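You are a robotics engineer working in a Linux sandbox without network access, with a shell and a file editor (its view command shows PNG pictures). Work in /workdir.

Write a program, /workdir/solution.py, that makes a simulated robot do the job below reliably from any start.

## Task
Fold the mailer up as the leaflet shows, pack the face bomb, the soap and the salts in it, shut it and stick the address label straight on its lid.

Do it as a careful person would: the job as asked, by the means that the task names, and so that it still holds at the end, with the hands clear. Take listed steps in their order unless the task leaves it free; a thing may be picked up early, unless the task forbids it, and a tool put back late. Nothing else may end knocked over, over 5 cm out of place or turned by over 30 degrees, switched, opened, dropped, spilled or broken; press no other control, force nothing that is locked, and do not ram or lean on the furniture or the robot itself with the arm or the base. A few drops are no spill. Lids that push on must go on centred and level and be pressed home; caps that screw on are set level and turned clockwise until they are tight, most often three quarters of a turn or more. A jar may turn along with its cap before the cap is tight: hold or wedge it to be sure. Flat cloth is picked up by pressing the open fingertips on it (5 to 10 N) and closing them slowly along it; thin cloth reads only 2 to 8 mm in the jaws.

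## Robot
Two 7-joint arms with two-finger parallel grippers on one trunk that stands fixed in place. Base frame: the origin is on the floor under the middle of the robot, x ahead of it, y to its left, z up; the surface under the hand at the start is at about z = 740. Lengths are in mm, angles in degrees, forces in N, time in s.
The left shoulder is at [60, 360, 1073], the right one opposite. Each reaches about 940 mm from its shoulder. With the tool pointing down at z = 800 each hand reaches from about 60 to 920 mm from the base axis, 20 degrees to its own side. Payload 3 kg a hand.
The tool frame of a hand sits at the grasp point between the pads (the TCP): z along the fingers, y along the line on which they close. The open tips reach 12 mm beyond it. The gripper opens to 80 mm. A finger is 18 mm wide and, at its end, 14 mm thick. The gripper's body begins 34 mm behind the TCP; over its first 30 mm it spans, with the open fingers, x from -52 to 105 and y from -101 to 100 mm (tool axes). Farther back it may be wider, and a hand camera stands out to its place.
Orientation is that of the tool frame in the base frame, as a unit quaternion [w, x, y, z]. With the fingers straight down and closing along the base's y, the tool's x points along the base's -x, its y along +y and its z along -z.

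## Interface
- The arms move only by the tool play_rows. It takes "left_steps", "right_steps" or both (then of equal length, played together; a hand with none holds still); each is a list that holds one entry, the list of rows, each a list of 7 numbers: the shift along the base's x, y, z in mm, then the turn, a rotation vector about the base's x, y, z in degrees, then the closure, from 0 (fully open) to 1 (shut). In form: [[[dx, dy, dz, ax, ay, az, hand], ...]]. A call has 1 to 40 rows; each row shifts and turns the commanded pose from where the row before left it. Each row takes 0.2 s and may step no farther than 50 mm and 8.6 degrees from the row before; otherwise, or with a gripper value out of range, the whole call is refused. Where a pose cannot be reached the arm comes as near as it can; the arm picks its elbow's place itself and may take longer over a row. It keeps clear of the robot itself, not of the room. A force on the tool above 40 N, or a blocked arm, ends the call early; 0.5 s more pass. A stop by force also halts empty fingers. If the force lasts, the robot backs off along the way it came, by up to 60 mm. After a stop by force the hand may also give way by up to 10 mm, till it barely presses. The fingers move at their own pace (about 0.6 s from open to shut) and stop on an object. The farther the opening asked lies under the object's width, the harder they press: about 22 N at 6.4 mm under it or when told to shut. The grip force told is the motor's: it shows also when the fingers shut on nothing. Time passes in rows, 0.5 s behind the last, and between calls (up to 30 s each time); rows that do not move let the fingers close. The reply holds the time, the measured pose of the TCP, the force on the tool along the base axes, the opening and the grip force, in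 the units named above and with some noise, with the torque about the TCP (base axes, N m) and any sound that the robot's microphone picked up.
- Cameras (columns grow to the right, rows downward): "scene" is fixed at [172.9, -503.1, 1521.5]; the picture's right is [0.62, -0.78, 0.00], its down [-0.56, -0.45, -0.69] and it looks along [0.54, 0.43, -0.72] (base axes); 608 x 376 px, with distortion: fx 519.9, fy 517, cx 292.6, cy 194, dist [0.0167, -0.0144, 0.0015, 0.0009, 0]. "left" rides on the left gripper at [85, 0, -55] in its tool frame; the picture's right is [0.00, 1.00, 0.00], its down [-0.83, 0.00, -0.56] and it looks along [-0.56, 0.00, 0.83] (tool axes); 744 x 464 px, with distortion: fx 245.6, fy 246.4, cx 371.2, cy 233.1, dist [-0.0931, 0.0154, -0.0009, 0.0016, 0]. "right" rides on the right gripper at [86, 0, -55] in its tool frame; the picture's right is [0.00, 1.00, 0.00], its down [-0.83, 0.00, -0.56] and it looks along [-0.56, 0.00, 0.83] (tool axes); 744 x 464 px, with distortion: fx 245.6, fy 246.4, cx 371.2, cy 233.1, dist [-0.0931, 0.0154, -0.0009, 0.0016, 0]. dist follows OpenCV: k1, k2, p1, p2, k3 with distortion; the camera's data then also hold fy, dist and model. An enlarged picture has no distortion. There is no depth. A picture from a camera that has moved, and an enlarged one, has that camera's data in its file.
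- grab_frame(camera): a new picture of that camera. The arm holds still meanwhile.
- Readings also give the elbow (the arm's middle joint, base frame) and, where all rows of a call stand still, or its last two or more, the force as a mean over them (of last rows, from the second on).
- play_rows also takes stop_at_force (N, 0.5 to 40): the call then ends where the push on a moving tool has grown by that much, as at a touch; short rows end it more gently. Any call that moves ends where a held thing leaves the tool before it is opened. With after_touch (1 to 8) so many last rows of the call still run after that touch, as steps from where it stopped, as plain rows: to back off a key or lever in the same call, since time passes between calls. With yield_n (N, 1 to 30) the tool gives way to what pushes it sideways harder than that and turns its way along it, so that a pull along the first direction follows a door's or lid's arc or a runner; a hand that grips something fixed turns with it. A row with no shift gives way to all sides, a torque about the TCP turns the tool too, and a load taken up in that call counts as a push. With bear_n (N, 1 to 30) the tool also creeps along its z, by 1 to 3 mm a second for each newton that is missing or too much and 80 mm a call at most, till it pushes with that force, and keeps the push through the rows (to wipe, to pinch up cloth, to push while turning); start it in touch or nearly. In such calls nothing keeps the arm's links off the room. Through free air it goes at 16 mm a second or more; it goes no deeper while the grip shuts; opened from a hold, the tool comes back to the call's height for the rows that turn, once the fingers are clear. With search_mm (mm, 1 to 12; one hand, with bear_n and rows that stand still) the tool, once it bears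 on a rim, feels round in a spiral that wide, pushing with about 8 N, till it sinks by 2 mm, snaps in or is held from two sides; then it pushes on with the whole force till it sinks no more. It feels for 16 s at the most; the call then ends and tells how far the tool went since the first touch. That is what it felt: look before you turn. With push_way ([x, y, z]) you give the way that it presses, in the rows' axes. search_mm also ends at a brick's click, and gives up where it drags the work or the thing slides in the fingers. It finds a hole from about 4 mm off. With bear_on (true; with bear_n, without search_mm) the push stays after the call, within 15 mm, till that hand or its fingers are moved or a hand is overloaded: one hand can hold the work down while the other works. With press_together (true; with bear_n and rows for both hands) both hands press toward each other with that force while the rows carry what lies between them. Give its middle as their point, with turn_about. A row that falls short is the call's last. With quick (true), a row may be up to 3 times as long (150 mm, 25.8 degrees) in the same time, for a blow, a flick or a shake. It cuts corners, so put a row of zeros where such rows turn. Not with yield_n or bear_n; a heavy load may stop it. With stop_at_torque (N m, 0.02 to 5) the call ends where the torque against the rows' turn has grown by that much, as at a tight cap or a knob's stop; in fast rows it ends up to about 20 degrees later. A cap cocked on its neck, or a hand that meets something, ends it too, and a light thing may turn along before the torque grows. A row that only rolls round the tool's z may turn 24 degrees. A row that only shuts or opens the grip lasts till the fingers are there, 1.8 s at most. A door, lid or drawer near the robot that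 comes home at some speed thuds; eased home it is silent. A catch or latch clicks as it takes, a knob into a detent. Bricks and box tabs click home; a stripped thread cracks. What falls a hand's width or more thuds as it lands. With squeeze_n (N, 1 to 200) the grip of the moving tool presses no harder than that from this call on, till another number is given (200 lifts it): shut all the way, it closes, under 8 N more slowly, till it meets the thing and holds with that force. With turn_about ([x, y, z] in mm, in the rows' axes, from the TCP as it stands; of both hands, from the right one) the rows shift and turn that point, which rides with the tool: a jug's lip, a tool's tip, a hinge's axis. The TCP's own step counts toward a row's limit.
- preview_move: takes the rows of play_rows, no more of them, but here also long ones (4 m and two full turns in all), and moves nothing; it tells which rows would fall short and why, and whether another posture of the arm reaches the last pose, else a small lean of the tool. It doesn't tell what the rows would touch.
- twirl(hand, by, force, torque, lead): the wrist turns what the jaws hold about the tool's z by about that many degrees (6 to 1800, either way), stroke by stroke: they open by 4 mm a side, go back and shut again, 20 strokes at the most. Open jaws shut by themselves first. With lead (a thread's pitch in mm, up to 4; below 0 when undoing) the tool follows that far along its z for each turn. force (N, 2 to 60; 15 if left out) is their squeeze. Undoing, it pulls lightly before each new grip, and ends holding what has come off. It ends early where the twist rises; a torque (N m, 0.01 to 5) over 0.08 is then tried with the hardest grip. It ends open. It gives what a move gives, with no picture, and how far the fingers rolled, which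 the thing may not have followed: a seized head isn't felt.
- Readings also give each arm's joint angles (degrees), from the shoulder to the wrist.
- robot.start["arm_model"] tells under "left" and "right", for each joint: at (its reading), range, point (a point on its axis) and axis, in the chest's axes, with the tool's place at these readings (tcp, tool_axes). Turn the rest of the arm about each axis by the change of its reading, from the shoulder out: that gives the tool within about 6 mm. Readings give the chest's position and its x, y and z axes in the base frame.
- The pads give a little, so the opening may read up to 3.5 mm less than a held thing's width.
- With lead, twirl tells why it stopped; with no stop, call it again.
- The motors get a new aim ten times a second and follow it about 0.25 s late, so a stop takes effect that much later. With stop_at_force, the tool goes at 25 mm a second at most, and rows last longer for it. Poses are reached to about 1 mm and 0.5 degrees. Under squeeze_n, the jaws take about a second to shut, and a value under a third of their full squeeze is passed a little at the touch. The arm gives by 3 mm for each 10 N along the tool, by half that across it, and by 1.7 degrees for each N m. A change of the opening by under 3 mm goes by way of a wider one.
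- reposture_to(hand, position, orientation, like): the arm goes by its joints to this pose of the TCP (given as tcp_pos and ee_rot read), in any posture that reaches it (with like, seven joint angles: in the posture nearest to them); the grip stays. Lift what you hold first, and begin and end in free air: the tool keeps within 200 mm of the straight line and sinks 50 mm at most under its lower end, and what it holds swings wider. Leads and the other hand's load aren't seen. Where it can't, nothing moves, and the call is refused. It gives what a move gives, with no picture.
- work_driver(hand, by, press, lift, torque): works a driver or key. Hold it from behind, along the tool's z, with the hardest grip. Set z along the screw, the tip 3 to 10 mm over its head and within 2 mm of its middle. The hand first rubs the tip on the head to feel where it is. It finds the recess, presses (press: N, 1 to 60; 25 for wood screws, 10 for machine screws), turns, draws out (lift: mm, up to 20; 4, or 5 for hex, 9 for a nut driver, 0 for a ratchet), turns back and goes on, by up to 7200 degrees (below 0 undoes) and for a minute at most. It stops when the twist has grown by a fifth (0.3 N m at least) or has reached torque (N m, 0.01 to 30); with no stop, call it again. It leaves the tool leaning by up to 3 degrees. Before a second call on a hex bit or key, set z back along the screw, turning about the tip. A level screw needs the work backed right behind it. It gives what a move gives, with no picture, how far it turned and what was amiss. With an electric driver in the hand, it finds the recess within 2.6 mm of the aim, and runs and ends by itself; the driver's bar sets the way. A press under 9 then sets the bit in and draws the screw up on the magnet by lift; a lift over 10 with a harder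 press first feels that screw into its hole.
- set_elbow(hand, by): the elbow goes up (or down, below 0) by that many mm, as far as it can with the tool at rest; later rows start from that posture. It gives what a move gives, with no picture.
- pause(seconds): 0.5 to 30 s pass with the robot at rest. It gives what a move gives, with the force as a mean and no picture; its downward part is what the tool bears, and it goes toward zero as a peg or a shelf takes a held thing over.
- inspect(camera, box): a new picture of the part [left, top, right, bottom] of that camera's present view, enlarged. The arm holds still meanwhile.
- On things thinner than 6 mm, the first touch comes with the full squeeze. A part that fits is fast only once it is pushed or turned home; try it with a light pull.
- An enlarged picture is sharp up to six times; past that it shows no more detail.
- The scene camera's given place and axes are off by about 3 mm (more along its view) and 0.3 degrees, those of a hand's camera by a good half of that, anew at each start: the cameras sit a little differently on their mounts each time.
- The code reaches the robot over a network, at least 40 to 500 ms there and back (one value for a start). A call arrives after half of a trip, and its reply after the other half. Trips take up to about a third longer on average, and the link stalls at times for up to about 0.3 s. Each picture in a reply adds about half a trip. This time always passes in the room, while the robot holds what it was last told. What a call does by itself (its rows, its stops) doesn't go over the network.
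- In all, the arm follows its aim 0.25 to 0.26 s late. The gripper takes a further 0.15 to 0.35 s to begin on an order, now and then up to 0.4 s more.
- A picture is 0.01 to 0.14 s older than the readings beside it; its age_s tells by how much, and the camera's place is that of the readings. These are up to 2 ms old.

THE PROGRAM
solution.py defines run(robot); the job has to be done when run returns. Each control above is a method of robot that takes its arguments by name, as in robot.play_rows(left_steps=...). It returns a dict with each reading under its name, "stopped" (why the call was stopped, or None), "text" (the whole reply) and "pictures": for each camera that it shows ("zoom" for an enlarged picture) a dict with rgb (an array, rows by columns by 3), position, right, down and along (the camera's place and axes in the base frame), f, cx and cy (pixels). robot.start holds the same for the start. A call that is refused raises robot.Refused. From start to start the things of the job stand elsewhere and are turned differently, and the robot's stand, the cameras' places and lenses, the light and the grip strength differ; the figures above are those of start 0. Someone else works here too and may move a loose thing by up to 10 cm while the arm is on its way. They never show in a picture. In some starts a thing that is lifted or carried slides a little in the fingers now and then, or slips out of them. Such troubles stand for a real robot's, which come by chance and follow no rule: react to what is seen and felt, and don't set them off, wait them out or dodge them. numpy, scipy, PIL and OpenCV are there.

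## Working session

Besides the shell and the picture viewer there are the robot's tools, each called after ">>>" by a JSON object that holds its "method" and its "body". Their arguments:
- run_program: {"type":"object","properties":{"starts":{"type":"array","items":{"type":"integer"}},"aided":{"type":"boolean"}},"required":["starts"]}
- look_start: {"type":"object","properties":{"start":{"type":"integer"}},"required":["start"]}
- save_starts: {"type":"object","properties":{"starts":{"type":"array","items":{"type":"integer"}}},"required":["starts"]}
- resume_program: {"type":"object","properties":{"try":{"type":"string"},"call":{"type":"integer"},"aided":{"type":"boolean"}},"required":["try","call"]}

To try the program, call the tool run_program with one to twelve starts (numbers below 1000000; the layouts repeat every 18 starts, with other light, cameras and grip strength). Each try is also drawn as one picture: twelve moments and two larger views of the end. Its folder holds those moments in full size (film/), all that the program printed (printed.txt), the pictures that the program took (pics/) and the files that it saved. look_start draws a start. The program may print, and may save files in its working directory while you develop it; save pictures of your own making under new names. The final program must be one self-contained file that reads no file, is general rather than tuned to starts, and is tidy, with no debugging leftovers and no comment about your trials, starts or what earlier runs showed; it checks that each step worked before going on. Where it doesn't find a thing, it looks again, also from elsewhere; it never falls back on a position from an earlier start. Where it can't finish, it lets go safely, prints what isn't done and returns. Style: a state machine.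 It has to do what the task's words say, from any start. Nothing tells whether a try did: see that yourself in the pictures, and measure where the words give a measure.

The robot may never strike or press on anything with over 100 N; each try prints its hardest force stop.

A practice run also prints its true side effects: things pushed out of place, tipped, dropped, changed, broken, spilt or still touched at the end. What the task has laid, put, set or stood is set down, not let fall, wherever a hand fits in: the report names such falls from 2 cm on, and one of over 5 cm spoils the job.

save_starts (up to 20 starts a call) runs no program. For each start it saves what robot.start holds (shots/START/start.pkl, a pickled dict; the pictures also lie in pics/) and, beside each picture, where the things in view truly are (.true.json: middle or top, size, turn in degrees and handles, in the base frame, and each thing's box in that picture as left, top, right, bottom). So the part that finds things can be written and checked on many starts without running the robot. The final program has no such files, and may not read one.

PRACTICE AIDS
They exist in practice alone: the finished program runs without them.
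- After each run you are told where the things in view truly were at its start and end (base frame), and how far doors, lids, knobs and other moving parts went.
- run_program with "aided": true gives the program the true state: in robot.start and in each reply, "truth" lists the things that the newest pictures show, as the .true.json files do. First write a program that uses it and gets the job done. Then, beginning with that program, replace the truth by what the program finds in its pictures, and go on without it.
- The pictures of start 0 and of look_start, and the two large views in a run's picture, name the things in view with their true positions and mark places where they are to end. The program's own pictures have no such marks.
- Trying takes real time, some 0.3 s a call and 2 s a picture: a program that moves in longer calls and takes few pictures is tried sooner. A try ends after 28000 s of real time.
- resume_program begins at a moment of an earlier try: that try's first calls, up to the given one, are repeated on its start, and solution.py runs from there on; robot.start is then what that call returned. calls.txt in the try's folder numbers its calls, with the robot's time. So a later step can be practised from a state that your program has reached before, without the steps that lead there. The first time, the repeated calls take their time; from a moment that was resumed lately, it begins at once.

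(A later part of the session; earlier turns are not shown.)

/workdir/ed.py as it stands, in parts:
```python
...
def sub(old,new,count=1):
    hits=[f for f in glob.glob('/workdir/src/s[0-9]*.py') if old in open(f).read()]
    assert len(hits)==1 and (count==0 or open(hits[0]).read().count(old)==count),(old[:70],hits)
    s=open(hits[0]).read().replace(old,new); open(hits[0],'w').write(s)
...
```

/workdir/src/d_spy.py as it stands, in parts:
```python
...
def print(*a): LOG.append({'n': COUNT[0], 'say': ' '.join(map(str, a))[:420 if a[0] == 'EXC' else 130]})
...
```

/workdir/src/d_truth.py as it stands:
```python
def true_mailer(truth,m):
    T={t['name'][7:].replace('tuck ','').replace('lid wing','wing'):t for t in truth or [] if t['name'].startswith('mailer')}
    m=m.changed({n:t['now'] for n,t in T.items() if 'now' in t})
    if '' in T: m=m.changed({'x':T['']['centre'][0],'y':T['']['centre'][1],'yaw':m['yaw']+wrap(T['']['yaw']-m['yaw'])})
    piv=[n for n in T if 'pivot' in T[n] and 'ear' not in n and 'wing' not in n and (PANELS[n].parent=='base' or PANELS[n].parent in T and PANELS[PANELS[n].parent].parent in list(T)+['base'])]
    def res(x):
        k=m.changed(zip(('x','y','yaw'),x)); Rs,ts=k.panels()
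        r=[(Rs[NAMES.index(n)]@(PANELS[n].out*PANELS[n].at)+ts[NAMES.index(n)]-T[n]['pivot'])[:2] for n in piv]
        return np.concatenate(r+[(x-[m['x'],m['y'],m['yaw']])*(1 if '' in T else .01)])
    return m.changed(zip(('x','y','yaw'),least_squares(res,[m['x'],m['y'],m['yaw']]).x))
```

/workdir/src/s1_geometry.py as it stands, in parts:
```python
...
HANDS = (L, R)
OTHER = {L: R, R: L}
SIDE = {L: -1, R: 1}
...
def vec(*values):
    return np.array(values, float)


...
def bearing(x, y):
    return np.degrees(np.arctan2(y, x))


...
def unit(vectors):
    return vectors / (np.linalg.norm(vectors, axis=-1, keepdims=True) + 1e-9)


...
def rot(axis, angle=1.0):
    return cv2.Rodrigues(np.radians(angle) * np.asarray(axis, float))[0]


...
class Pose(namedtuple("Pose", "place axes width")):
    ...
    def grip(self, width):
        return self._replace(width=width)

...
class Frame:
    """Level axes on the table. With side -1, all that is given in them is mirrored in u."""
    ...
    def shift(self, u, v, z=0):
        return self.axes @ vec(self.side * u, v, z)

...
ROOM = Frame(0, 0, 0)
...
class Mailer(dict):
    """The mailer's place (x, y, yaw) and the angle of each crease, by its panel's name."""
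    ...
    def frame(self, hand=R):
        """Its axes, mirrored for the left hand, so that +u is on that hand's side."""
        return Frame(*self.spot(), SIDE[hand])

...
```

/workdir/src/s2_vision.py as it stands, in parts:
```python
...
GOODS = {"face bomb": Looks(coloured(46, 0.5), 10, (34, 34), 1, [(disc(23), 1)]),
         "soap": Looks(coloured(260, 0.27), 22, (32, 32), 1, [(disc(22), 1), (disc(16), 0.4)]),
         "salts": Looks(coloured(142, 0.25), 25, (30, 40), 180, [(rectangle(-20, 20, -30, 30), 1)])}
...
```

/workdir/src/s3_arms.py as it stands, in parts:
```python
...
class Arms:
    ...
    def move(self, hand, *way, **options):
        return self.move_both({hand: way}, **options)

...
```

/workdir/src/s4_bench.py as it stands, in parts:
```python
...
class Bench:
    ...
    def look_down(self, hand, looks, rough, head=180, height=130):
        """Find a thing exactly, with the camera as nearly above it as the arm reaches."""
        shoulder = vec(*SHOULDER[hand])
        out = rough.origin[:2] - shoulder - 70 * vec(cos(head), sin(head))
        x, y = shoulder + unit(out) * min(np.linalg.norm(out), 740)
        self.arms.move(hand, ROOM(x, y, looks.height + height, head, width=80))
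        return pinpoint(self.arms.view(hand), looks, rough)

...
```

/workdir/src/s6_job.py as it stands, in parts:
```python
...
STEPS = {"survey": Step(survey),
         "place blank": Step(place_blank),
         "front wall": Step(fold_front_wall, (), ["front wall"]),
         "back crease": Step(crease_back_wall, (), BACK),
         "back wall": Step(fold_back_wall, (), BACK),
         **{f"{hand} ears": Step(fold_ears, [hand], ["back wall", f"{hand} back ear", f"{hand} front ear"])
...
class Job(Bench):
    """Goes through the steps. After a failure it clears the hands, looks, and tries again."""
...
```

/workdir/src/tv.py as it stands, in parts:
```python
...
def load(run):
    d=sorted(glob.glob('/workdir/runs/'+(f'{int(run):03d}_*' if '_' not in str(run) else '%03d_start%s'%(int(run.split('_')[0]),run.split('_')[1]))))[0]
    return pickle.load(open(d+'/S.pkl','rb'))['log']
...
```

>>> {"method": "run_program", "body": {"starts": [17,14,12,10], "aided": true}}

```text
start 17: the program ran to its end; ended at 108 s after 67 calls; force stops 0; side effects: none; picture: runs/066_start17/film.png
truly, at the start (base frame, mm): mailer middle [548.0, -18.0, 741.0], turned -97.0 degrees; face bomb middle [472.0, 265.0, 756.0], turned -139.0 degrees; mailer inside top [552.0, -18.0, 743.0], turned -97.0 degrees; soap middle [556.0, 278.0, 754.0], turned -81.0 degrees; salts middle [640.0, 292.0, 755.0], turned -81.0 degrees; address label middle [600.0, -459.0, 815.0], turned -70.0 degrees; mailer right wall top middle [530.0, -177.0, 741.0], turned to 0.0 degrees (shut 90.0, open 0.0); mailer right inner wall middle [526.0, -208.0, 741.0], turned to 0.0 degrees (shut 90.0, open 0.0); mailer right outer wall middle [533.0, -144.0, 741.0], turned to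 -0.0 degrees (shut 90.0, open 0.0); mailer right front ear middle [453.0, -126.0, 741.0], turned to -0.0 degrees (shut 90.0, open 0.0); mailer right back ear middle [616.0, -145.0, 741.0], turned to 0.0 degrees (shut 90.0, open 0.0); mailer right lid wing middle [700.0, -144.0, 741.0], turned to 0.0 degrees (shut 90.0, open 0.0); mailer front wall middle [466.0, -8.0, 741.0], turned to 0.0 degrees (shut 90.0, open 0.0); mailer back wall middle [631.0, -27.0, 741.0], turned to -0.0 degrees (shut 90.0, open 0.0); order pan middle [556.0, 278.0, 745.0], turned -81.0 degrees; mailer lid middle [712.0, -37.0, 741.0], turned to -0.0 degrees (shut 90.0, open 0.0)
truly, at the end (base frame, mm): mailer middle [551.0, -25.0, 742.0], turned -96.0 degrees; face bomb middle [472.0, 265.0, 756.0], turned -139.0 degrees; mailer inside top [555.0, -25.0, 743.0], turned -96.0 degrees; soap middle [556.0, 278.0, 754.0], turned -81.0 degrees; salts middle [640.0, 292.0, 755.0], turned -81.0 degrees; address label middle [600.0, -459.0, 815.0], turned -70.0 degrees; mailer right wall top middle [535.0, -184.0, 741.0], turned to -0.0 degrees (shut 90.0, open 0.0); mailer right outer wall middle [538.0, -152.0, 742.0], turned to -0.0 degrees (shut 90.0, open 0.0); mailer right inner wall middle [532.0, -215.0, 742.0], turned to 0.1 degrees (shut 90.0, open 0.0); mailer right back ear middle [621.0, -151.0, 742.0], turned to 0.0 degrees (shut 90.0, open 0.0); mailer right front ear middle [458.0, -135.0, 746.0], turned to 0.0 degrees (shut 90.0, open 0.0); mailer right lid wing middle [705.0, -149.0, 742.0], turned to 0.0 degrees (shut 90.0, open 0.0); mailer back wall middle [634.0, -33.0, 742.0], turned to -0.0 degrees (shut 90.0, open 0.0); mailer front wall middle [469.0, -17.0, 746.0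], turned to 9.5 degrees (shut 90.0, open 0.0); mailer lid middle [715.0, -41.0, 742.0], turned to 0.1 degrees (shut 90.0, open 0.0); mailer left front ear middle [482.0, 101.0, 746.0], turned to -0.7 degrees (shut 90.0, open 0.0)
truly, parts that move: mailer right wall top turns from 90 (shut) to 0 (open) degrees: 0 at the start, 0 to 0 on the way, -0 at the end; mailer right inner wall turns from 90 (shut) to 0 (open) degrees: 0 at the start, 0 to 0.1 on the way, 0.1 at the end; mailer right outer wall turns from 90 (shut) to 0 (open) degrees: -0 at the start, -0 to 0.1 on the way, -0 at the end; mailer right front ear turns from 90 (shut) to 0 (open) degrees: -0 at the start, -0 to -0 on the way, 0 at the end; mailer right back ear turns from 90 (shut) to 0 (open) degrees: 0 at the start, 0 to 0.1 on the way, 0 at the end; mailer right lid wing turns from 90 (shut) to 0 (open) degrees: 0 at the start, 0 to 0 on the way, 0 at the end; mailer front wall turns from 90 (shut) to 0 (open) degrees: 0 at the start, 0 to 25.6 on the way, 9.5 at the end; mailer back wall turns from 90 (shut) to 0 (open) degrees: -0 at the start, -0 to 0.1 on the way, -0 at the end

start 14: the program ran to its end; ended at 153 s after 85 calls; force stops 0; side effects: none; picture: runs/066_start14/film.png
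truly, at the start (base frame, mm): mailer middle [690.0, -65.0, 741.0], turned 91.0 degrees; face bomb middle [635.0, 222.0, 756.0], turned -29.0 degrees; mailer inside top [686.0, -65.0, 743.0], turned 91.0 degrees; soap middle [594.0, 296.0, 754.0], turned 29.0 degrees; salts middle [553.0, 371.0, 755.0], turned 29.0 degrees; address label middle [636.0, -426.0, 815.0], turned -115.0 degrees; label feeder middle [675.0, -445.0, 777.0], turned -115.0 degrees; mailer left inner wall middle [693.0, -257.0, 741.0], turned to 0.0 degrees (shut 90.0, open 0.0); mailer left wall top middle [692.0, -225.0, 741.0], turned to 0.0 degrees (shut 90.0, open 0.0); mailer left back ear middle [610.0, -185.0, 741.0], turned to 0.0 degrees (shut 90.0, open 0.0); mailer left outer wall middle [692.0, -192.0, 741.0], turned to -0.0 degrees (shut 90.0, open 0.0); mailer left lid wing middle [527.0, -175.0, 741.0], turned to 0.0 degrees (shut 90.0, open 0.0); order pan middle [594.0, 296.0, 745.0], turned 29.0 degrees; mailer left front ear middle [773.0, -183.0, 741.0], turned to -0.0 degrees (shut 90.0, open 0.0); mailer right lid wing middle [524.0, 41.0, 741.0], turned to 0.0 degrees (shut 90.0, open 0.0); mailer back wall middle [607.0, -66.0, 741.0], turned to -0.0 degrees (shut 90.0, open 0.0)
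truly, at the end (base frame, mm): mailer middle [545.0, -75.0, 742.0], turned -100.0 degrees; face bomb middle [635.0, 222.0, 756.0], turned -29.0 degrees; mailer inside top [549.0, -76.0, 743.0], turned -100.0 degrees; soap middle [594.0, 296.0, 754.0], turned 29.0 degrees; salts middle [553.0, 371.0, 755.0], turned 29.0 degrees; address label middle [636.0, -426.0, 815.0], turned -115.0 degrees; mailer front wall middle [490.0, -66.0, 770.0], turned to 87.1 degrees (shut 90.0, open 0.0); mailer right front ear middle [466.0, -182.0, 769.0], turned to -12.4 degrees (shut 90.0, open 0.0); mailer back wall middle [627.0, -89.0, 742.0], turned to 0.1 degrees (shut 90.0, open 0.0); mailer left front ear middle [505.0, 51.0, 769.0], turned to -12.4 degrees (shut 90.0, open 0.0); mailer right outer wall middle [524.0, -201.0, 742.0], turned to 0.1 degrees (shut 90.0, open 0.0); mailer left back ear middle [646.0, 28.0, 742.0], turned to 0.5 degrees (shut 90.0, open 0.0); mailer left outer wall middle [567.0, 50.0, 742.0], turned to 0.5 degrees (shut 90.0, open 0.0); mailer lid middle [707.0, -103.0, 742.0], turned to -0.1 degrees (shut 90.0, open 0.0); mailer right wall top middle [518.0, -233.0, 742.0], turned to -0.1 degrees (shut 90.0, open 0.0); mailer right back ear middle [606.0, -206.0, 742.0], turned to 0.3 degrees (shut 90.0, open 0.0)
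truly, parts that move: mailer left inner wall turns from 90 (shut) to 0 (open) degrees: 0 at the start, 0 to 0 on the way, 0 at the end; mailer left wall top turns from 90 (shut) to 0 (open) degrees: 0 at the start, 0 to 0 on the way, -0 at the end; mailer left back ear turns from 90 (shut) to 0 (open) degrees: 0 at the start, 0 to 0.5 on the way, 0.5 at the end; mailer left outer wall turns from 90 (shut) to 0 (open) degrees: -0 at the start, -0 to 0.5 on the way, 0.5 at the end; mailer left lid wing turns from 90 (shut) to 0 (open) degrees: 0 at the start, 0 to 0.8 on the way, 0 at the end; mailer left front ear turns from 90 (shut) to 0 (open) degrees: -0 at the start, -26.9 to 0.7 on the way, -12.4 at the end; mailer right lid wing turns from 90 (shut) to 0 (open) degrees: 0 at the start, 0 to 0.1 on the way, 0.1 at the end; mailer back wall turns from 90 (shut) to 0 (open) degrees: -0 at the start, -0.1 to 0.1 on the way, 0.1 at the end

start 12: the program ran to its end; ended at 348 s after 134 calls; force stops 2, the hardest at 40 N; side effects: none; picture: runs/066_start12/film.png
truly, at the start (base frame, mm): mailer middle [636.0, -55.0, 741.0], turned -176.0 degrees; face bomb middle [535.0, 331.0, 756.0], turned 130.0 degrees; mailer inside top [636.0, -59.0, 743.0], turned -176.0 degrees; soap middle [547.0, 247.0, 754.0], turned -172.0 degrees; salts middle [560.0, 163.0, 755.0], turned -172.0 degrees; address label middle [655.0, -390.0, 815.0], turned -110.0 degrees; mailer right lid wing middle [539.0, -227.0, 741.0], turned to 0.0 degrees (shut 90.0, open 0.0); mailer right back ear middle [523.0, -144.0, 741.0], turned to 0.0 degrees (shut 90.0, open 0.0); mailer lid middle [647.0, -219.0, 741.0], turned to -0.0 degrees (shut 90.0,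 open 0.0); mailer tuck flap middle [652.0, -296.0, 741.0], turned to -0.0 degrees (shut 90.0, open 0.0); mailer back wall middle [641.0, -138.0, 741.0], turned to -0.0 degrees (shut 90.0, open 0.0); label feeder middle [695.0, -404.0, 777.0], turned -110.0 degrees; mailer right outer wall middle [508.0, -63.0, 741.0], turned to -0.0 degrees (shut 90.0, open 0.0); order pan middle [547.0, 247.0, 745.0], turned -172.0 degrees; mailer right wall top middle [476.0, -66.0, 741.0], turned to 0.0 degrees (shut 90.0, open 0.0); mailer right inner wall middle [444.0, -68.0, 741.0], turned to 0.0 degrees (shut 90.0, open 0.0)
truly, at the end (base frame, mm): mailer middle [525.0, -137.0, 758.0], turned -97.0 degrees; face bomb middle [535.0, 331.0, 756.0], turned 130.0 degrees; mailer inside top [529.0, -138.0, 759.0], turned -97.0 degrees; soap middle [547.0, 247.0, 754.0], turned -172.0 degrees; salts middle [560.0, 163.0, 755.0], turned -172.0 degrees; address label middle [702.0, -373.0, 815.0], turned -134.0 degrees; mailer front wall middle [481.0, -131.0, 803.0], turned to 85.9 degrees (shut 90.0, open 0.0); mailer left front ear middle [491.0, -14.0, 803.0], turned to -10.8 degrees (shut 90.0, open 0.0); mailer right front ear middle [461.0, -248.0, 803.0], turned to -10.8 degrees (shut 90.0, open 0.0); mailer tuck flap middle [762.0, -168.0, 751.0], turned to 1.1 degrees (shut 90.0, open 0.0); mailer back wall middle [605.0, -147.0, 742.0], turned to 17.4 degrees (shut 90.0, open 0.0); mailer left outer wall middle [541.0, -11.0, 758.0], turned to 0.2 degrees (shut 90.0, open 0.0); mailer right outer wall middle [509.0, -264.0, 758.0], turned to 0.1 degrees (shut 90.0, open 0.0); mailer right lid wing middle [672.0, -265.0, 745.0], turned to 0.1 degrees (shut 90.0, open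 0.0); mailer left wall top middle [545.0, 21.0, 758.0], turned to -0.2 degrees (shut 90.0, open 0.0); label feeder middle [733.0, -403.0, 777.0], turned -134.0 degrees
truly, parts that move: mailer right lid wing turns from 90 (shut) to 0 (open) degrees: 0 at the start, 0 to 0.2 on the way, 0.1 at the end; mailer right back ear turns from 90 (shut) to 0 (open) degrees: 0 at the start, 0 to 0.3 on the way, 0.2 at the end; mailer lid turns from 90 (shut) to 0 (open) degrees: -0 at the start, -1.8 to 6.7 on the way, 4.5 at the end; mailer tuck flap turns from 90 (shut) to 0 (open) degrees: -0 at the start, -3.5 to 1.3 on the way, 1.1 at the end; mailer back wall turns from 90 (shut) to 0 (open) degrees: -0 at the start, -0 to 21.7 on the way, 17.4 at the end; mailer right outer wall turns from 90 (shut) to 0 (open) degrees: -0 at the start, -0 to 0.8 on the way, 0.1 at the end; mailer right wall top turns from 90 (shut) to 0 (open) degrees: 0 at the start, -0.1 to 0 on the way, -0.1 at the end; mailer right inner wall turns from 90 (shut) to 0 (open) degrees: 0 at the start, 0 to 0 on the way, -0 at the end

start 10: the program ran to its end; ended at 328 s after 154 calls; force stops 3, the hardest at 40 N; side effects: none; picture: runs/066_start10/film.png
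truly, at the start (base frame, mm): mailer middle [537.0, -73.0, 741.0], turned -106.0 degrees; face bomb middle [715.0, 305.0, 756.0], turned 40.0 degrees; mailer inside top [541.0, -74.0, 743.0], turned -106.0 degrees; soap middle [631.0, 293.0, 754.0], turned 98.0 degrees; salts middle [547.0, 281.0, 755.0], turned 98.0 degrees; address label middle [576.0, -341.0, 815.0], turned -57.0 degrees; mailer right outer wall middle [502.0, -196.0, 741.0], turned to -0.0 degrees (shut 90.0, open 0.0); order pan middle [631.0, 293.0, 745.0], turned 98.0 degrees; mailer right wall top middle [493.0, -227.0, 741.0], turned to 0.0 degrees (shut 90.0, open 0.0); mailer right front ear middle [426.0, -165.0, 741.0], turned to -0.0 degrees (shut 90.0, open 0.0); mailer right inner wall middle [485.0, -257.0, 741.0], turned to 0.0 degrees (shut 90.0, open 0.0); mailer right back ear middle [583.0, -209.0, 741.0], turned to 0.0 degrees (shut 90.0, open 0.0); label feeder middle [612.0, -318.0, 777.0], turned -57.0 degrees; mailer front wall middle [458.0, -50.0, 741.0], turned to 0.0 degrees (shut 90.0, open 0.0); mailer back wall middle [617.0, -96.0, 741.0], turned to -0.0 degrees (shut 90.0, open 0.0); mailer right lid wing middle [666.0, -222.0, 741.0], turned to 0.0 degrees (shut 90.0, open 0.0)
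truly, at the end (base frame, mm): mailer middle [547.0, -18.0, 755.0], turned -98.0 degrees; face bomb middle [715.0, 305.0, 756.0], turned 40.0 degrees; mailer inside top [551.0, -19.0, 756.0], turned -98.0 degrees; soap middle [631.0, 293.0, 754.0], turned 98.0 degrees; salts middle [547.0, 281.0, 755.0], turned 98.0 degrees; address label middle [576.0, -341.0, 815.0], turned -57.0 degrees; mailer front wall middle [500.0, -12.0, 797.0], turned to 86.0 degrees (shut 90.0, open 0.0); mailer left front ear middle [511.0, 106.0, 797.0], turned to -13.2 degrees (shut 90.0, open 0.0); mailer right front ear middle [479.0, -128.0, 797.0], turned to -13.2 degrees (shut 90.0, open 0.0); mailer leaflet middle [969.0, -127.0, 873.0], turned -86.0 degrees; mailer tuck flap middle [785.0, -52.0, 748.0], turned to -1.1 degrees (shut 90.0, open 0.0); mailer back wall middle [628.0, -30.0, 742.0], turned to 14.3 degrees (shut 90.0, open 0.0); mailer left outer wall middle [565.0, 108.0, 756.0], turned to 0.6 degrees (shut 90.0, open 0.0); mailer right outer wall middle [529.0, -145.0, 755.0], turned to 0.1 degrees (shut 90.0, open 0.0); mailer right lid wing middle [694.0, -148.0, 744.0], turned to 0.0 degrees (shut 90.0, open 0.0); mailer lid middle [708.0, -41.0, 744.0], turned to 3.3 degrees (shut 90.0, open 0.0)
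truly, parts that move: mailer right outer wall turns from 90 (shut) to 0 (open) degrees: -0 at the start, -0 to 0.4 on the way, 0.1 at the end; mailer right wall top turns from 90 (shut) to 0 (open) degrees: 0 at the start, -0.1 to 0 on the way, -0.1 at the end; mailer right front ear turns from 90 (shut) to 0 (open) degrees: -0 at the start, -27.9 to -0 on the way, -13.2 at the end; mailer right inner wall turns from 90 (shut) to 0 (open) degrees: 0 at the start, 0 to 0 on the way, -0 at the end; mailer right back ear turns from 90 (shut) to 0 (open) degrees: 0 at the start, 0 to 0.4 on the way, 0.3 at the end; mailer front wall turns from 90 (shut) to 0 (open) degrees: 0 at the start, 0 to 146.9 on the way, 86 at the end; mailer back wall turns from 90 (shut) to 0 (open) degrees: -0 at the start, -0 to 20.3 on the way, 14.3 at the end; mailer right lid wing turns from 90 (shut) to 0 (open) degrees: 0 at the start, 0 to 0 on the way, 0 at the end
```

```bash
cd /workdir; ./log 66 s; ./log 66_17 19 50 | cut -c1-150
```

```text
>> 066_start10
|survey@0 |place blank@15  ;|front wall@25 F=0? ;[43 stopped in row 2 (left hand): limit at 40 N] !46 front wall: the front wall has slipped off the fingers |recover@46 F=4 ;|front wall@51 F=3 ;[55 stopped in row 18 (left hand): limit at 40 N] [76 stopped in row 4 (left hand): limit at 40 N] F=87 feL=-11 feR=-14 ;|back crease@82 B=-1? lid=6? flap=2? (-3,0,0);!95 back crease: the lid still lies on the table |recover@95 B=-0? lid=5? flap=1? (-3,0,0);|back crease@98 B=-1? lid=4? flap=-1? ;!111 back crease: the lid still lies on the table |recover@111 B=-1? lid=5? flap=-0? ;|back crease@114 !123 back crease: the blank's edge has slipped off the fingers |recover@123 B=-1? lid=4? flap=-1? ;|back crease@128 !138 back crease: the blank's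 edge has slipped off the fingers |recover@138 B=-1? lid=4? flap=-1? ;|back crease@143 !152 back crease: the blank's edge has slipped off the fingers |give up@152 !152 Not done: back crease, back wall, right ears, left ears, left wall, right wall, open lid, face bomb, soap, salts, left wing, right t=328 cpu=22
>> 066_start12
|survey@0 |place blank@15  ;|front wall@29 F=-1? ;F=126(true 86) feL=-10 feR=-6(true -11) ;|back crease@55 B=-1? lid=3? flap=1? (-3,2,0);!68 back crease: the lid still lies on the table |recover@68 B=-1? lid=2? flap=1? (-3,2,0);|back crease@71 B=-15? lid=31? flap=-22? (12,1,-0);!86 back crease: the lid still lies on the table |recover@86 B=-13? lid=27? flap=-21? (9,1,-0);|back crease@89 !98 back crease: the blank's edge has slipped off the fingers |recover@98 B=-10? lid=21? flap=-15? (7,1,-0);|back crease@103 [106 stopped in row 5 (left hand): limit at 40 N] !116 back crease: the blank's edge has slipped off the fingers |recover@116 B=-10? lid=22? flap=-16? (8,1,0);|back crease@121 [127 stopped in row 5 (left hand): limit at 40 N] !132 back crease: the blank's edge has slipped off the fingers |give up@132 !132 Not done: back crease, back wall, right ears, left ears, left wall, right wall, open lid, face bomb, soap, salts, left wing, right t=347 cpu=36
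>> 066_start14
|survey@0 |place blank@15  ; ; ;|front wall@56 F=0? ;[78 right hand out of reach, approached as far as the arm can: row 10 (row 10: the arm would meet the other arm; short by 12.0 mm and ] !78 front wall: the right hand cannot reach |recover@78 [80 right hand out of reach, approached as far as the arm can: row 9 (row 9: the arm would meet the other arm; short by 13.0 mm and 0.] !80 recover: the right hand cannot reach |recover@80 [81 right hand out of reach, approached as far as the arm can: row 2 (row 2: the arm would meet the other arm; short by 11.0 mm and 0.] !81 recover: the right hand cannot reach |recover@81 [82 right hand out of reach, approached as far as the arm can: row 2 (row 2: the arm would meet the other arm; short by 12.0 mm and 0.] !82 recover: the right hand cannot reach |recover@82 [83 right hand out of reach, approached as far as the arm can: row 2 (row 2: the arm would meet the other arm; short by 11.0 mm and 0.] !83 recover: the right hand cannot reach |recover@83 [84 right hand out of reach, approached as far as the arm can: row 2 (row 2: the arm would meet the other arm; short by 11.0 mm and 0.] !84 recover: the right hand cannot reach |give up@84 !84 Not done: front wall, back crease, back wall, right ears, left ears, left wall, right wall, open lid, face bomb, soap, salts, left [85 right hand out of reach, approached as far as the arm can: row 2 (row 2: the arm would meet the other arm; short by 12.0 mm and 0.] !85 give up: the right hand cannot reach t=153 cpu=8
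>> 066_start17
|survey@0 |place blank@15  ;|front wall@24 F=-0? ;[43 right hand out of reach, approached as far as the arm can: row 1 (row 1: joint 6 at its end (1 is at the shoulder); short by 3.0 m] !43 front wall: the right hand cannot reach |recover@43 [45 right hand out of reach, approached as far as the arm can: row 10 (row 10: the arm can't take that pose from this posture; short b] !45 recover: the right hand cannot reach |recover@45 F=10 ;|front wall@50 F=10? ;[61 right hand out of reach, approached as far as the arm can: row 1 (row 1: joint 5, 6 at its end (1 is at the shoulder); short by 3.] !61 front wall: the right hand cannot reach |recover@61 [63 right hand out of reach, approached as far as the arm can: row 3 (row 3: joint 5, 6 at its end (1 is at the shoulder); short by 13] !63 recover: the right hand cannot reach |recover@63 [64 right hand out of reach, approached as far as the arm can: row 4 (row 4: joint 5, 6 at its end (1 is at the shoulder); short by 13] !64 recover: the right hand cannot reach |recover@64 [65 right hand out of reach, approached as far as the arm can: row 4 (row 4: joint 5, 6 at its end (1 is at the shoulder); short by 12] !65 recover: the right hand cannot reach |recover@65 [66 right hand out of reach, approached as far as the arm can: row 4 (row 4: joint 5, 6 at its end (1 is at the shoulder); short by 13] !66 recover: the right hand cannot reach |give up@66 !66 Not done: front wall, back crease, back wall, right ears, left ears, left wall, right wall, open lid, face bomb, soap, salts, left [67 right hand out of reach, approached as far as the arm can: row 4 (row 4: joint 5, 6 at its end (1 is at the shoulder); short by 12] !67 give up: the right hand cannot reach t=108 cpu=8
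19 place_blank:845 L(-166,-73,7) R(166,71,6)  
20 place_blank:847 L(-161,-68,2.7) R(161,69,3.3)  
21 place_blank:854 L(-151,-74,4.4) R(167,71,4.7) M(8,0,1)  
22 place_blank:856 L(-154,-79,154) R(173,75,154) M(8,0,1)  
23 place_blank:858 M(-0,2,-0)  
24 place_blank:858 M(-0,2,-0)  
   seen (547,-27,265) (-0.3,-0.5,-0.1) 
!24 == front wall
25 park:650 L(-159,-61,251)w80 R(159,-60,249)w80  
   seen (547,-26,264) (-0.5,-0.3,-0.2) F=-0
28 fold_front_wall:914 L(-10,14,17)w70 R(79,-150,200)  
29 press:616 L(-10,13,7)(-1,-2,11)w70  
30 press:621 L(-10,13,6)(-4,-6,21)w70  
31 press:621 L(-10,13,6)(0,-0,20)w70  
32 press:621 L(-10,13,6)(-0,2,22)w70  
34 lift_edge:884 R(31,-128,4.0)  
35 lift_edge:886 R(31,-122,0.1)(0,-2,3)  
36 lift_edge:891 R(31,-121,0.1)(1,-5,4)  
38 lift_edge:891 R(31,-121,0.0)(2,-8,5)  
39 lift_edge:896 R(31,-117,18)(0,-9,-2) M(0,2,1) F=16 
40 fold_front_wall:921 M(0,2,1)  
41 fold_front_wall:921 L(-10,15,6)(2,8,21)w70 R(31,-112,23)(2,-9,-1) M(0,3,1) F=20 
42 fold_front_wall:921 R(32,-110,26)(3,-11,0) M(-0,3,1) F=25 
43 fold_front_wall:921 M(-0,3,1)  right hand out of reach, approached as far as the arm can: row 1 (row 1: joint 6 at its end (1 is at the shoulder); 
!43 front wall: the right hand cannot reach
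!43 == recover
44 back_off:634 L(-12,27,216)w70 R(31,-105,27) M(-3,14,2) F=10 
45 back_off:634 R(48,-119,177) M(-3,14,2)  right hand out of reach, approached as far as the arm can: row 10 (row 10: the arm can't take that pose fro
!45 recover: the right hand cannot reach
!45 == recover
46 back_off:634 R(65,-132,209) M(-3,14,2)  
47 park:644 R(163,-60,248) M(-3,14,2)  
48 park:650 L(-159,-61,250)w80 R(163,-60,248)w80 M(-3,14,2)  
49 look:697 M(-3,14,2)  
50 look:697 M(-3,14,2)  
   seen (561,-25,267) (-0.4,-0.0,-0.2) F=10
!50 == front wall
t=108 cpu=8
```

```bash
cd /workdir; cat > jl <<'E'
#!/usr/bin/env python3
import sys; sys.path.insert(0,'/workdir/src')
from tv import *
prev={}
for e in load(sys.argv[1]):
    if int(sys.argv[2])<=e['n']<=int(sys.argv[3]) and 'left_tcp_pos' in e:
        s=''
        for h in HANDS:
            j=vec(*e[h+'_joint angles'])
            if h[0] in (sys.argv[4:] or ['lr'])[0] and np.abs(j-prev.get(h,0)).max()>6: prev[h]=j; s+=h[0].upper()+' '+','.join('%.0f'%x for x in j)+' e'+','.join('%.0f'%x for x in e[h+'_elbow'])+' '
        if s: print(e['n'],s)
E
chmod +x jl; ./jl 66_17 0 47 r; echo; ./jl 65_17 22 45 r; echo; ./jl 66_14 50 80; cat dev/arm.py; python3 - <<'E'
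import pickle,glob
s=pickle.load(open(sorted(glob.glob('/workdir/shots/*/start.pkl'))[0],'rb'))
print(s['arm_model']['right']); print([j['range'] for j in s['arm_model']['left']['joints']])
E
```

```text
0 R 13,-2,8,134,0,48,20 e127,-330,1391 
1 R 2,9,-2,108,0,78,-0 e190,-360,1373 
4 R 13,15,7,100,3,80,19 e212,-312,1356 
7 R 12,10,6,134,-2,36,9 e190,-321,1372 
10 R 2,15,15,126,-6,39,-69 e218,-331,1358 
13 R -9,22,26,118,-14,42,-144 e251,-354,1337 
16 R 8,23,11,125,-31,32,-84 e256,-319,1335 
19 R 11,35,6,122,-38,23,-77 e301,-301,1284 
22 R 4,16,15,126,-26,37,-92 e220,-330,1356 
25 R 5,-18,18,152,30,34,-61 e35,-335,1396 
28 R -8,-15,48,149,16,42,33 e42,-293,1393 
34 R 8,32,27,136,-43,20,85 e280,-292,1303 
39 R -8,37,30,141,-56,-4,78 e309,-353,1282 
40 R 15,32,9,142,-54,-16,81 e284,-284,1297 
41 R 38,31,-9,146,-38,-26,72 e252,-225,1301 
42 R 46,32,-11,150,-19,-32,58 e234,-201,1301 
43 R 35,32,2,151,-7,-33,44 e252,-220,1298 
45 R 12,0,13,155,-64,-10,93 e136,-325,1385 
46 R 12,-6,10,153,-93,-13,120 e105,-337,1396 
47 R -142,-3,156,126,-158,-34,119 e151,-332,1388 

22 R 12,-10,29,149,8,40,42 e64,-317,1396 
25 R 22,30,16,136,-28,17,75 e263,-256,1305 
29 R -3,35,30,143,-36,-6,63 e304,-329,1288 
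30 R -42,79,71,143,-134,73,116 e348,-514,1106 
31 R -37,80,73,130,-124,78,107 e360,-484,1099 
33 R -66,83,99,148,-79,89,58 e262,-611,1122 
35 R -56,79,100,130,-70,105,17 e298,-571,1147 
38 R -24,84,80,74,-88,78,57 e382,-414,1088 
45 R -8,87,63,52,-76,65,41 e383,-335,1051 

51 L 26,35,4,118,-15,38,-21 e280,248,1286 R -13,33,22,129,-58,27,-59 e296,-382,1298 
53 L 27,34,4,122,-12,36,-13 e271,242,1287 R -12,36,22,125,-59,28,-65 e308,-382,1284 
54 L 25,14,7,126,-8,52,-17 e196,284,1363 R -24,14,37,132,-34,37,-86 e209,-372,1364 
57 L 19,-3,9,137,23,36,-65 e118,326,1392 R -18,-28,37,156,45,40,-70 e-7,-286,1386 
60 L 22,61,23,72,-10,73,-149 e341,215,1160 R -31,-36,70,151,44,53,15 e-39,-207,1344 
66 R -83,-42,131,137,70,32,8 e93,-102,1272 
70 R -80,-43,122,142,106,46,-33 e85,-104,1272 
71 R -76,-44,122,142,113,42,-38 e70,-96,1268 
72 R -73,-46,121,143,122,38,-44 e52,-92,1260 
73 R -69,-50,120,143,132,35,-50 e30,-84,1246 
74 R -64,-55,120,143,143,32,-56 e3,-76,1221 
75 R -67,-56,126,136,132,13,-45 e9,-67,1210 
76 R -114,-42,162,122,104,-15,-42 e192,-126,1255 
78 R -111,-33,164,126,123,-20,-59 e163,-144,1296 
79 L 21,47,25,64,-6,93,-148 e312,224,1232 
80 R -101,-17,150,123,150,-33,-93 e129,-210,1353 
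import pickle,numpy as np,glob
from scipy.spatial.transform import Rotation as Rot
S=pickle.load(open('/workdir/shots/17/start.pkl','rb')); AM=S['arm_model']
def fk(h,q):
    m=AM[h]; P=np.array(m['point']+[m['tcp']],float); A=np.array(m['axis'],float); T=np.array(m['tool_axes'],float)
    for i in range(7):
        R=Rot.from_rotvec(A[i]/np.linalg.norm(A[i])*np.radians(q[i]-m['at'][i])).as_matrix()
        P[i+1:]=(P[i+1:]-P[i])@R.T+P[i]; A[i+1:]=A[i+1:]@R.T; T=T@R.T
    return P+[0,0,1073],A,T
def segs(P):
    z=(P[7]-P[6])/100
    return {'upper':(P[1],P[3]),'fore':(P[3],P[4]),'l6':(P[4],P[6]-107*z),'l7':(P[6]-107*z,P[6]),'hand':(P[6],P[6]+50*z)}
def dist(a,b):
    t=np.linspace(0,1,40)[:,None]; A=a[0]+t*(a[1]-a[0]); B=b[0]+t*(b[1]-b[0]); D=np.linalg.norm(A[:,None]-B[None],axis=2); i,j=np.unravel_index(D.argmin(),D.shape); return D.min(),i/39,j/39
if __name__=='__main__':
  for d in sorted(glob.glob('/workdir/runs/*')):
    try: log=pickle.load(open(d+'/S.pkl','rb'))['log']
    except Exception as e: continue
    best=None
    for e in log:
        if not isinstance(e,dict) or 'left_joint angles' not in e: continue
        a=segs(fk('left',e['left_joint angles'])[0]); b=segs(fk('right',e['right_joint angles'])[0])
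        D=sorted((dist(a[i],b[j]),i,j) for i in a for j in b if 'hand' not in (i,j))
        s=' '.join('%s/%s=%.0f(%.1f,%.1f)'%(i,j,*x) for x,i,j in D[:4])
        if 'meet' in e['text']: print(d[-12:],'MEET',s)
        elif best is None or D[0][0][0]<best[0]: best=(D[0][0][0],s)
    if best and best[0]<220: print(d[-12:],'ok',best[1])
from scipy.optimize import least_squares
def ik0(h,p,R,fix=(4,0.)):
    q0=np.array(AM[h]['at'],float); free=[i for i in range(7) if i!=fix[0]]
    def res(x):
        q=q0.copy(); q[free]=x; q[fix[0]]=fix[1]; P,A,T=fk(h,q)
        return np.r_[P[7]-p,200*(T[2]-R[:,2]),.001*(x-q0[free])]
    s=least_squares(res,q0[free]+[0,30,0,0,-20,0]); q=q0.copy(); q[free]=s.x; q[fix[0]]=fix[1]
    return q,np.linalg.norm(s.fun[:6])
{'at': [14.44, -3.0, 5.72, 122.82, 0.34, 60.16, 19.97], 'range': [[-164.0, 164.0], [-99.0, 99.0], [-164.0, 164.0], [6.0, 174.0], [-164.0, 164.0], [-33.0, 179.0], [-209.0, 119.0]], 'point': [[60.0, -360.0, 0.0], [60.0, -360.0, 0.0], [44.0, -364.1, 315.6], [121.3, -335.7, 319.9], [472.8, -207.4, 200.4], [472.8, -207.4, 200.4], [555.5, -177.3, 93.4]], 'axis': [[0.0, 0.0, 1.0], [-0.2494, 0.9684, 0.0], [-0.0507, -0.013, 0.9986], [-0.3446, 0.9388, -0.0052], [0.8152, 0.2964, -0.4975], [-0.3418, 0.9398, -0.0001], [0.0, 0.0, -1.0]], 'slides': [False, False, False, False, False, False, False], 'tcp': [555.5, -177.3, -6.6], 'tool_axes': [[-1.0, -0.0003, 0.0], [-0.0003, 1.0, 0.0], [0.0, 0.0, -1.0]]}Traceback (most recent call last):
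  File "<stdin>", line 3, in <module>
KeyError: 'joints'
```

```bash
cd /workdir; ls runs/065_start17/film | head -20; python3 - <<'E'
import cv2,glob
fs=[sorted(glob.glob('/workdir/runs/%s/film/*'%r)) for r in('065_start17','066_start14')]
ims=[cv2.imread(f[k]) for f in fs for k in(-3,-2,-1)]
print([i.shape for i in ims])
ims=[cv2.resize(i,(520,390)) for i in ims]
cv2.imwrite('pics/m.png',cv2.vconcat([cv2.hconcat(ims[:3]),cv2.hconcat(ims[3:])]))
E
```

```text
00_0s.png
01_15s.png
02_29s.png
03_36s.png
04_50s.png
05_79s.png
06_90s.png
07_107s.png
08_121s.png
09_131s.png
10_164s.png
11_180s.png
[(400, 640, 3), (400, 640, 3), (400, 640, 3), (400, 640, 3), (400, 640, 3), (400, 640, 3)]
```

View /workdir/pics/m.png

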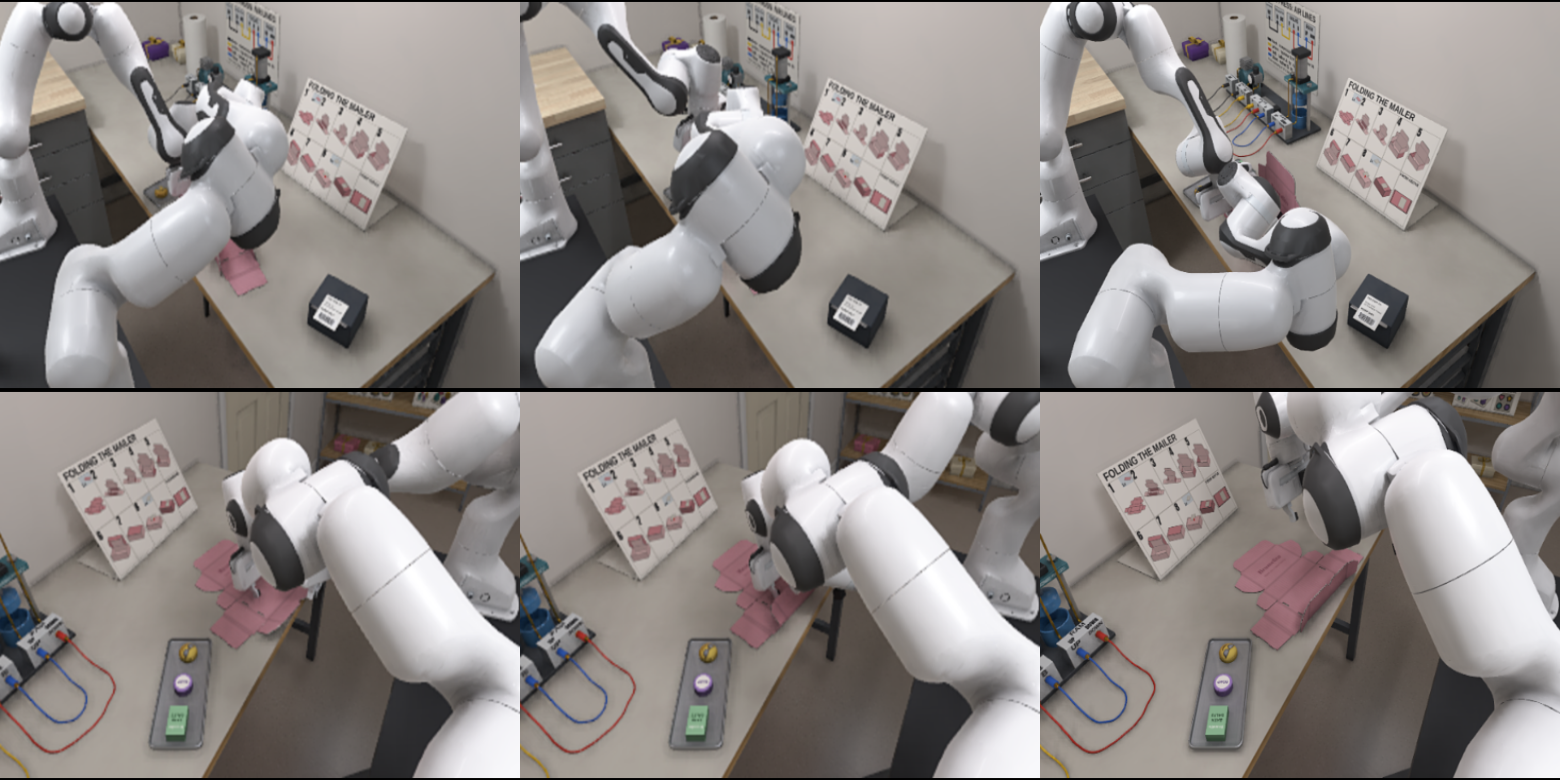

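```bash
cd /workdir/src; cat > dry.py <<'E'
"""dry run: record the commanded poses of all steps; simulate the arm's differential IK"""
import pickle,glob,sys
for f in sorted(glob.glob('/workdir/src/s[0-9]*.py')): exec(open(f).read())
np.set_printoptions(precision=0,suppress=True,linewidth=170)
AM=pickle.load(open('/workdir/shots/17/start.pkl','rb'))['arm_model']
def fk(h,q):
    m=AM[h]; P=np.array(m['point']+[m['tcp']],float); A=np.array(m['axis'],float); T=np.array(m['tool_axes'],float)
    for i in range(7):
        Q=rot(unit(A[i]),q[i]-m['at'][i]); P[i+1:]=(P[i+1:]-P[i])@Q.T+P[i]; A[i+1:]=A[i+1:]@Q.T; T=T@Q.T
    return P+[0,0,1073],A,T.T
def swivel(h,P):
    a=unit(P[4]-P[1]); up=unit(Z-a*a[2]); e=P[3]-P[1]; return bearing(e@up,e@np.cross(a,up)*SIDE[h])
def track(h,q,pose,sw=None):
    q=np.array(q,float)
    for _ in range(60):
        P,A,T=fk(h,q); e=np.r_[(pose.place-P[7])/1000,cv2.Rodrigues(pose.axes@T.T)[0][:,0]]
        ds=0 if sw is None else sw-swivel(h,P)
        if np.abs(e).max()<1e-3 and abs(ds)<1: break
        J=np.r_[np.cross(A,(P[7]-P[:7])/1000).T,A.T]; d=np.degrees(J.T@np.linalg.solve(J@J.T+1e-4*np.eye(6),e))
        if ds:
            n=np.linalg.svd(J)[2][-1]; g=(swivel(h,fk(h,q+.1*n)[0])-swivel(h,P))*10; d+=n*np.clip(ds/g,-10,10)
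        q+=d*min(1,12/np.abs(d).max())
    return q
def record(x,y,yaw,feeder=(620,-420,-90),goods=(560,280,-81)):
    REC=[]; st=['']
    class A(Arms):
        def __init__(s): s.aim={h:ROOM(520,-200*SIDE[h],300,180) for h in HANDS}; s.robot=None
        clicks=property(lambda s:1,lambda s,v:None)
        def pose(s,h): return s.aim[h].grip(30 if st[0] in GOODS else 3)
        def force(s,h): return job.mailer.frame().shift(0,{'front wall':-7.5,'back crease':4.5}.get(st[0],0),24*st[0].endswith('t wall'))
        def view(s,c): pass
        def pause(s,t): pass
        def park(s,poses):
            for h,p in poses.items(): s.aim[h]=p; REC.append((st[0],'park',{h:p}))
        def press(s,h,p,*a,**k): s.move(h,p)
        def move_both(s,ways,speed=240,spin=42,**k):
            rows={h:s.rows(h,[w for w in way if isinstance(w,Pose)],200,42) for h,way in ways.items()}
            for i in range(max(map(len,rows.values()))): REC.append((st[0],'row',{h:r[min(i,len(r)-1)] for h,r in rows.items()}))
            s.aim.update({h:r[-1] for h,r in rows.items()}); return True
    g=globals(); old=g['Arms']; g['Arms']=lambda r:A(); job=Job(None); g['Arms']=old; g['pinpoint']=lambda v,l,r:r
    job.measure=lambda *a,**k:None; job.better_spot=lambda *a:None
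    job.mailer=Mailer(x=x,y=y,yaw=yaw); job.feeder=Frame(*feeder); job.tray=Frame(*goods); job.goods={n:Frame(*goods) for n in GOODS}
    for n in list(STEPS)[2:]:
        st[0]=n
        try: STEPS[n].action(job,*STEPS[n].arguments)
        except Exception as e: print('dry',n,repr(e))
    return REC
def seg(a,b,c,d):
    t=np.linspace(0,1,8)[:,None]; return np.linalg.norm((a+t*(b-a))[:,None]-(c+t*(d-c)),axis=2).min()
def simulate(REC,sw):
    q={}; out={}
    for n,kind,ps in REC:
        for h,p in ps.items():
            s=SIDE[h]; q[h]=track(h,[-30*s,45,55*s,135,-40*s,60,-45-10*s],p,sw) if kind=='park' else track(h,q[h],p)
            if kind=='park' and n=='front wall' and len(out)==0: print(h,q[h])
            P=fk(h,q[h])[0]; row=[*q[h],P[3,2],0]
            if len(q)==2:
                O=fk(OTHER[h],q[OTHER[h]])[0]; S=lambda P:[(P[3],P[4]),(P[4],P[6]-1.07*(P[7]-P[6])),(P[6]-1.07*(P[7]-P[6]),P[6])]
                row[-1]=min(seg(*a,*b) for a in S(P) for b in S(O)); out.setdefault((n,h),[]).append(row)
    return out
if __name__=='__main__':
  RECS=[record(*a) for a in((545,0,-93),(521,-127,-97),(545,90,-86))]
  for sw in map(float,sys.argv[1:]):
    outs=[simulate(r,sw) for r in RECS]; print('swivel',sw,' j2max j4max |j5| j6min j7 elbowz arm')
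    for n in list(STEPS)[2:]:
        s='%-12s'%n
        for h in HANDS:
            a=np.array(sum((o.get((n,h),[]) for o in outs),[]))
            s+='| %3.0f %3.0f %3.0f %3.0f %4.0f..%4.0f %4.0f %3.0f '%(a[:,1].max(),a[:,3].max(),np.abs(a[:,4]).max(),a[:,5].min(),a[:,6].min(),a[:,6].max(),a[:,7].min(),a[:,8].min()) if len(a) else '|'+' '*37
        print(s)
E
time python3 dry.py 45 65
```

```text
left [ 97. -45. -76. 144. -46.  44. -15.]
right [-85.  45. 106. 147. -50.  43.  -5.]
left [122. -44. -85. 136. -50.  44.  -3.]
right [-117.   49.  119.  159.  -42.   44.  -20.]
left [ 76. -47. -68. 152. -44.  44. -18.]
right [-64.  44.  97. 137. -50.  44.  -5.]
swivel 45.0  j2max j4max |j5| j6min j7 elbowz arm
front wall  | -33 152  54  44 -125..  -3 1066 200 |  49 163 227 -46 -209.. 103 1224 142 
back crease | -13 152  57  24  -18..  74 1194 187 |  85 159  50  31  -20..  47 1036 169 
back wall   | -43 152  68  27  -46..  -3 1168 389 |  87 159  50  42  -20..  57 1010 210 
right ears  | -39 157  78   7  -25..  -4 1178 343 |  71 160 120 -32  -69.. 111 1134 172 
left ears   |  -3 157 109 -27  -55.. 108 1131 172 |  61 164  84  -6  -29..  -3 1183 343 
left wall   |  -6 152  65  21  -56..  71 1178 212 |  62 151 106 -19  -25..  11 1180 344 
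right wall  | -39 157  88  -7  -25..  -3 1177 343 |  64 164  83  -6  -59..  75 1181 212 
open lid    |                                     |  49 163  88  -2  -20.. 109 1252 204 
face bomb   | -18 157  78   7  -27..  78 1180 275 |  49 159  50  43  -30..  -5 1307 383 
soap        | -17 152  83  14  -18..  84 1159 254 |  49 159  50  43  -30..  -5 1307 383 
salts       | -21 152  60  27  -18..  71 1181 282 |  49 159  50  43  -30..  -5 1307 383 
left wing   | -15 152  90 -12  -60..  97 1136 177 |  43 165 102 -21  -21.. 114 1265 148 
right wing  |  -9 156 109  -0  -18.. 123 1268 300 |  72 164 101 -21  -61.. 114 1145 157 
flap        |  -8 155 109  -1  -18.. 122 1269 350 |  63 159  80   6  -55..  -5 1186 218 
shut lid    |  30 158  94 -10  -36.. 116 1266 181 |  82 159  61  42  -63..  -5 1054 171 
label       | -28 149  52  34  -93..  69 1090 165 |  66 159 147   9  -60..  43 1179 161 
left [102. -64. -78. 142. -63.  58.  -4.]
right [-79.  64. 104. 145. -66.  58.   5.]
left [125. -63. -83. 134. -67.  59.   6.]
right [-107.   67.  111.  157.  -60.   59.   -8.]
left [ 85. -65. -74. 150. -61.  58.  -7.]
right [-61.  63.  98. 135. -67.  59.   5.]
swivel 65.0  j2max j4max |j5| j6min j7 elbowz arm
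front wall  | -55 150  67  58 -123..   6 1046 235 |  67 162 153 -11   -8.. 145 1187 142 
back crease | -42 150  77  42   -7..  84 1147 190 |  91 157  68  36   -8..  56 1028 168 
back wall   | -63 150  84  47  -36..   6 1101 389 |  86 157  67  56   -8..  66 1014 210 
right ears  | -64 154  96  36  -16..   5 1097 343 |  94 157 137  32  -46..  97 1029 172 
left ears   | -63 154 133  33  -45..  96 1053 172 |  80 161 100  35  -15..   5 1099 343 
left wall   | -46 150  85  41  -47..  80 1101 212 |  83 149 107  25  -17..  -4 1081 344 
right wall  | -63 154 100  26  -19..   6 1080 343 |  80 161 100  35  -48..  84 1100 212 
open lid    |                                     |  67 160 103  34   -8.. 103 1197 204 
face bomb   | -39 154  96  36  -16..  84 1098 275 |  67 157  67  58  -19..   5 1224 383 
soap        | -36 150  96  33   -7..  89 1109 254 |  67 157  67  58  -19..   5 1224 383 
salts       | -42 150  78  44   -7..  77 1136 282 |  67 157  67  58  -19..   5 1224 383 
left wing   | -43 150 107  24  -52..  97 1095 177 |  61 156 119  38  -10.. 107 1195 148 
right wing  | -47 152 115  36   -7.. 104 1196 300 |  83 157 119  30  -50.. 107 1093 183 
flap        | -45 150 115  34   -7.. 104 1197 350 |  75 157  95  34  -42..   5 1134 218 
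shut lid    | -15 155 103  20   -7.. 120 1226 181 |  87 157  75  46  -63..   5 1051 171 
label       | -48 147  67  49  -87..  77 1055 165 |  85 158 140  38  -50..  30 1103 161 
real	0m8.455s
user	0m8.444s
sys	0m0.091s
```

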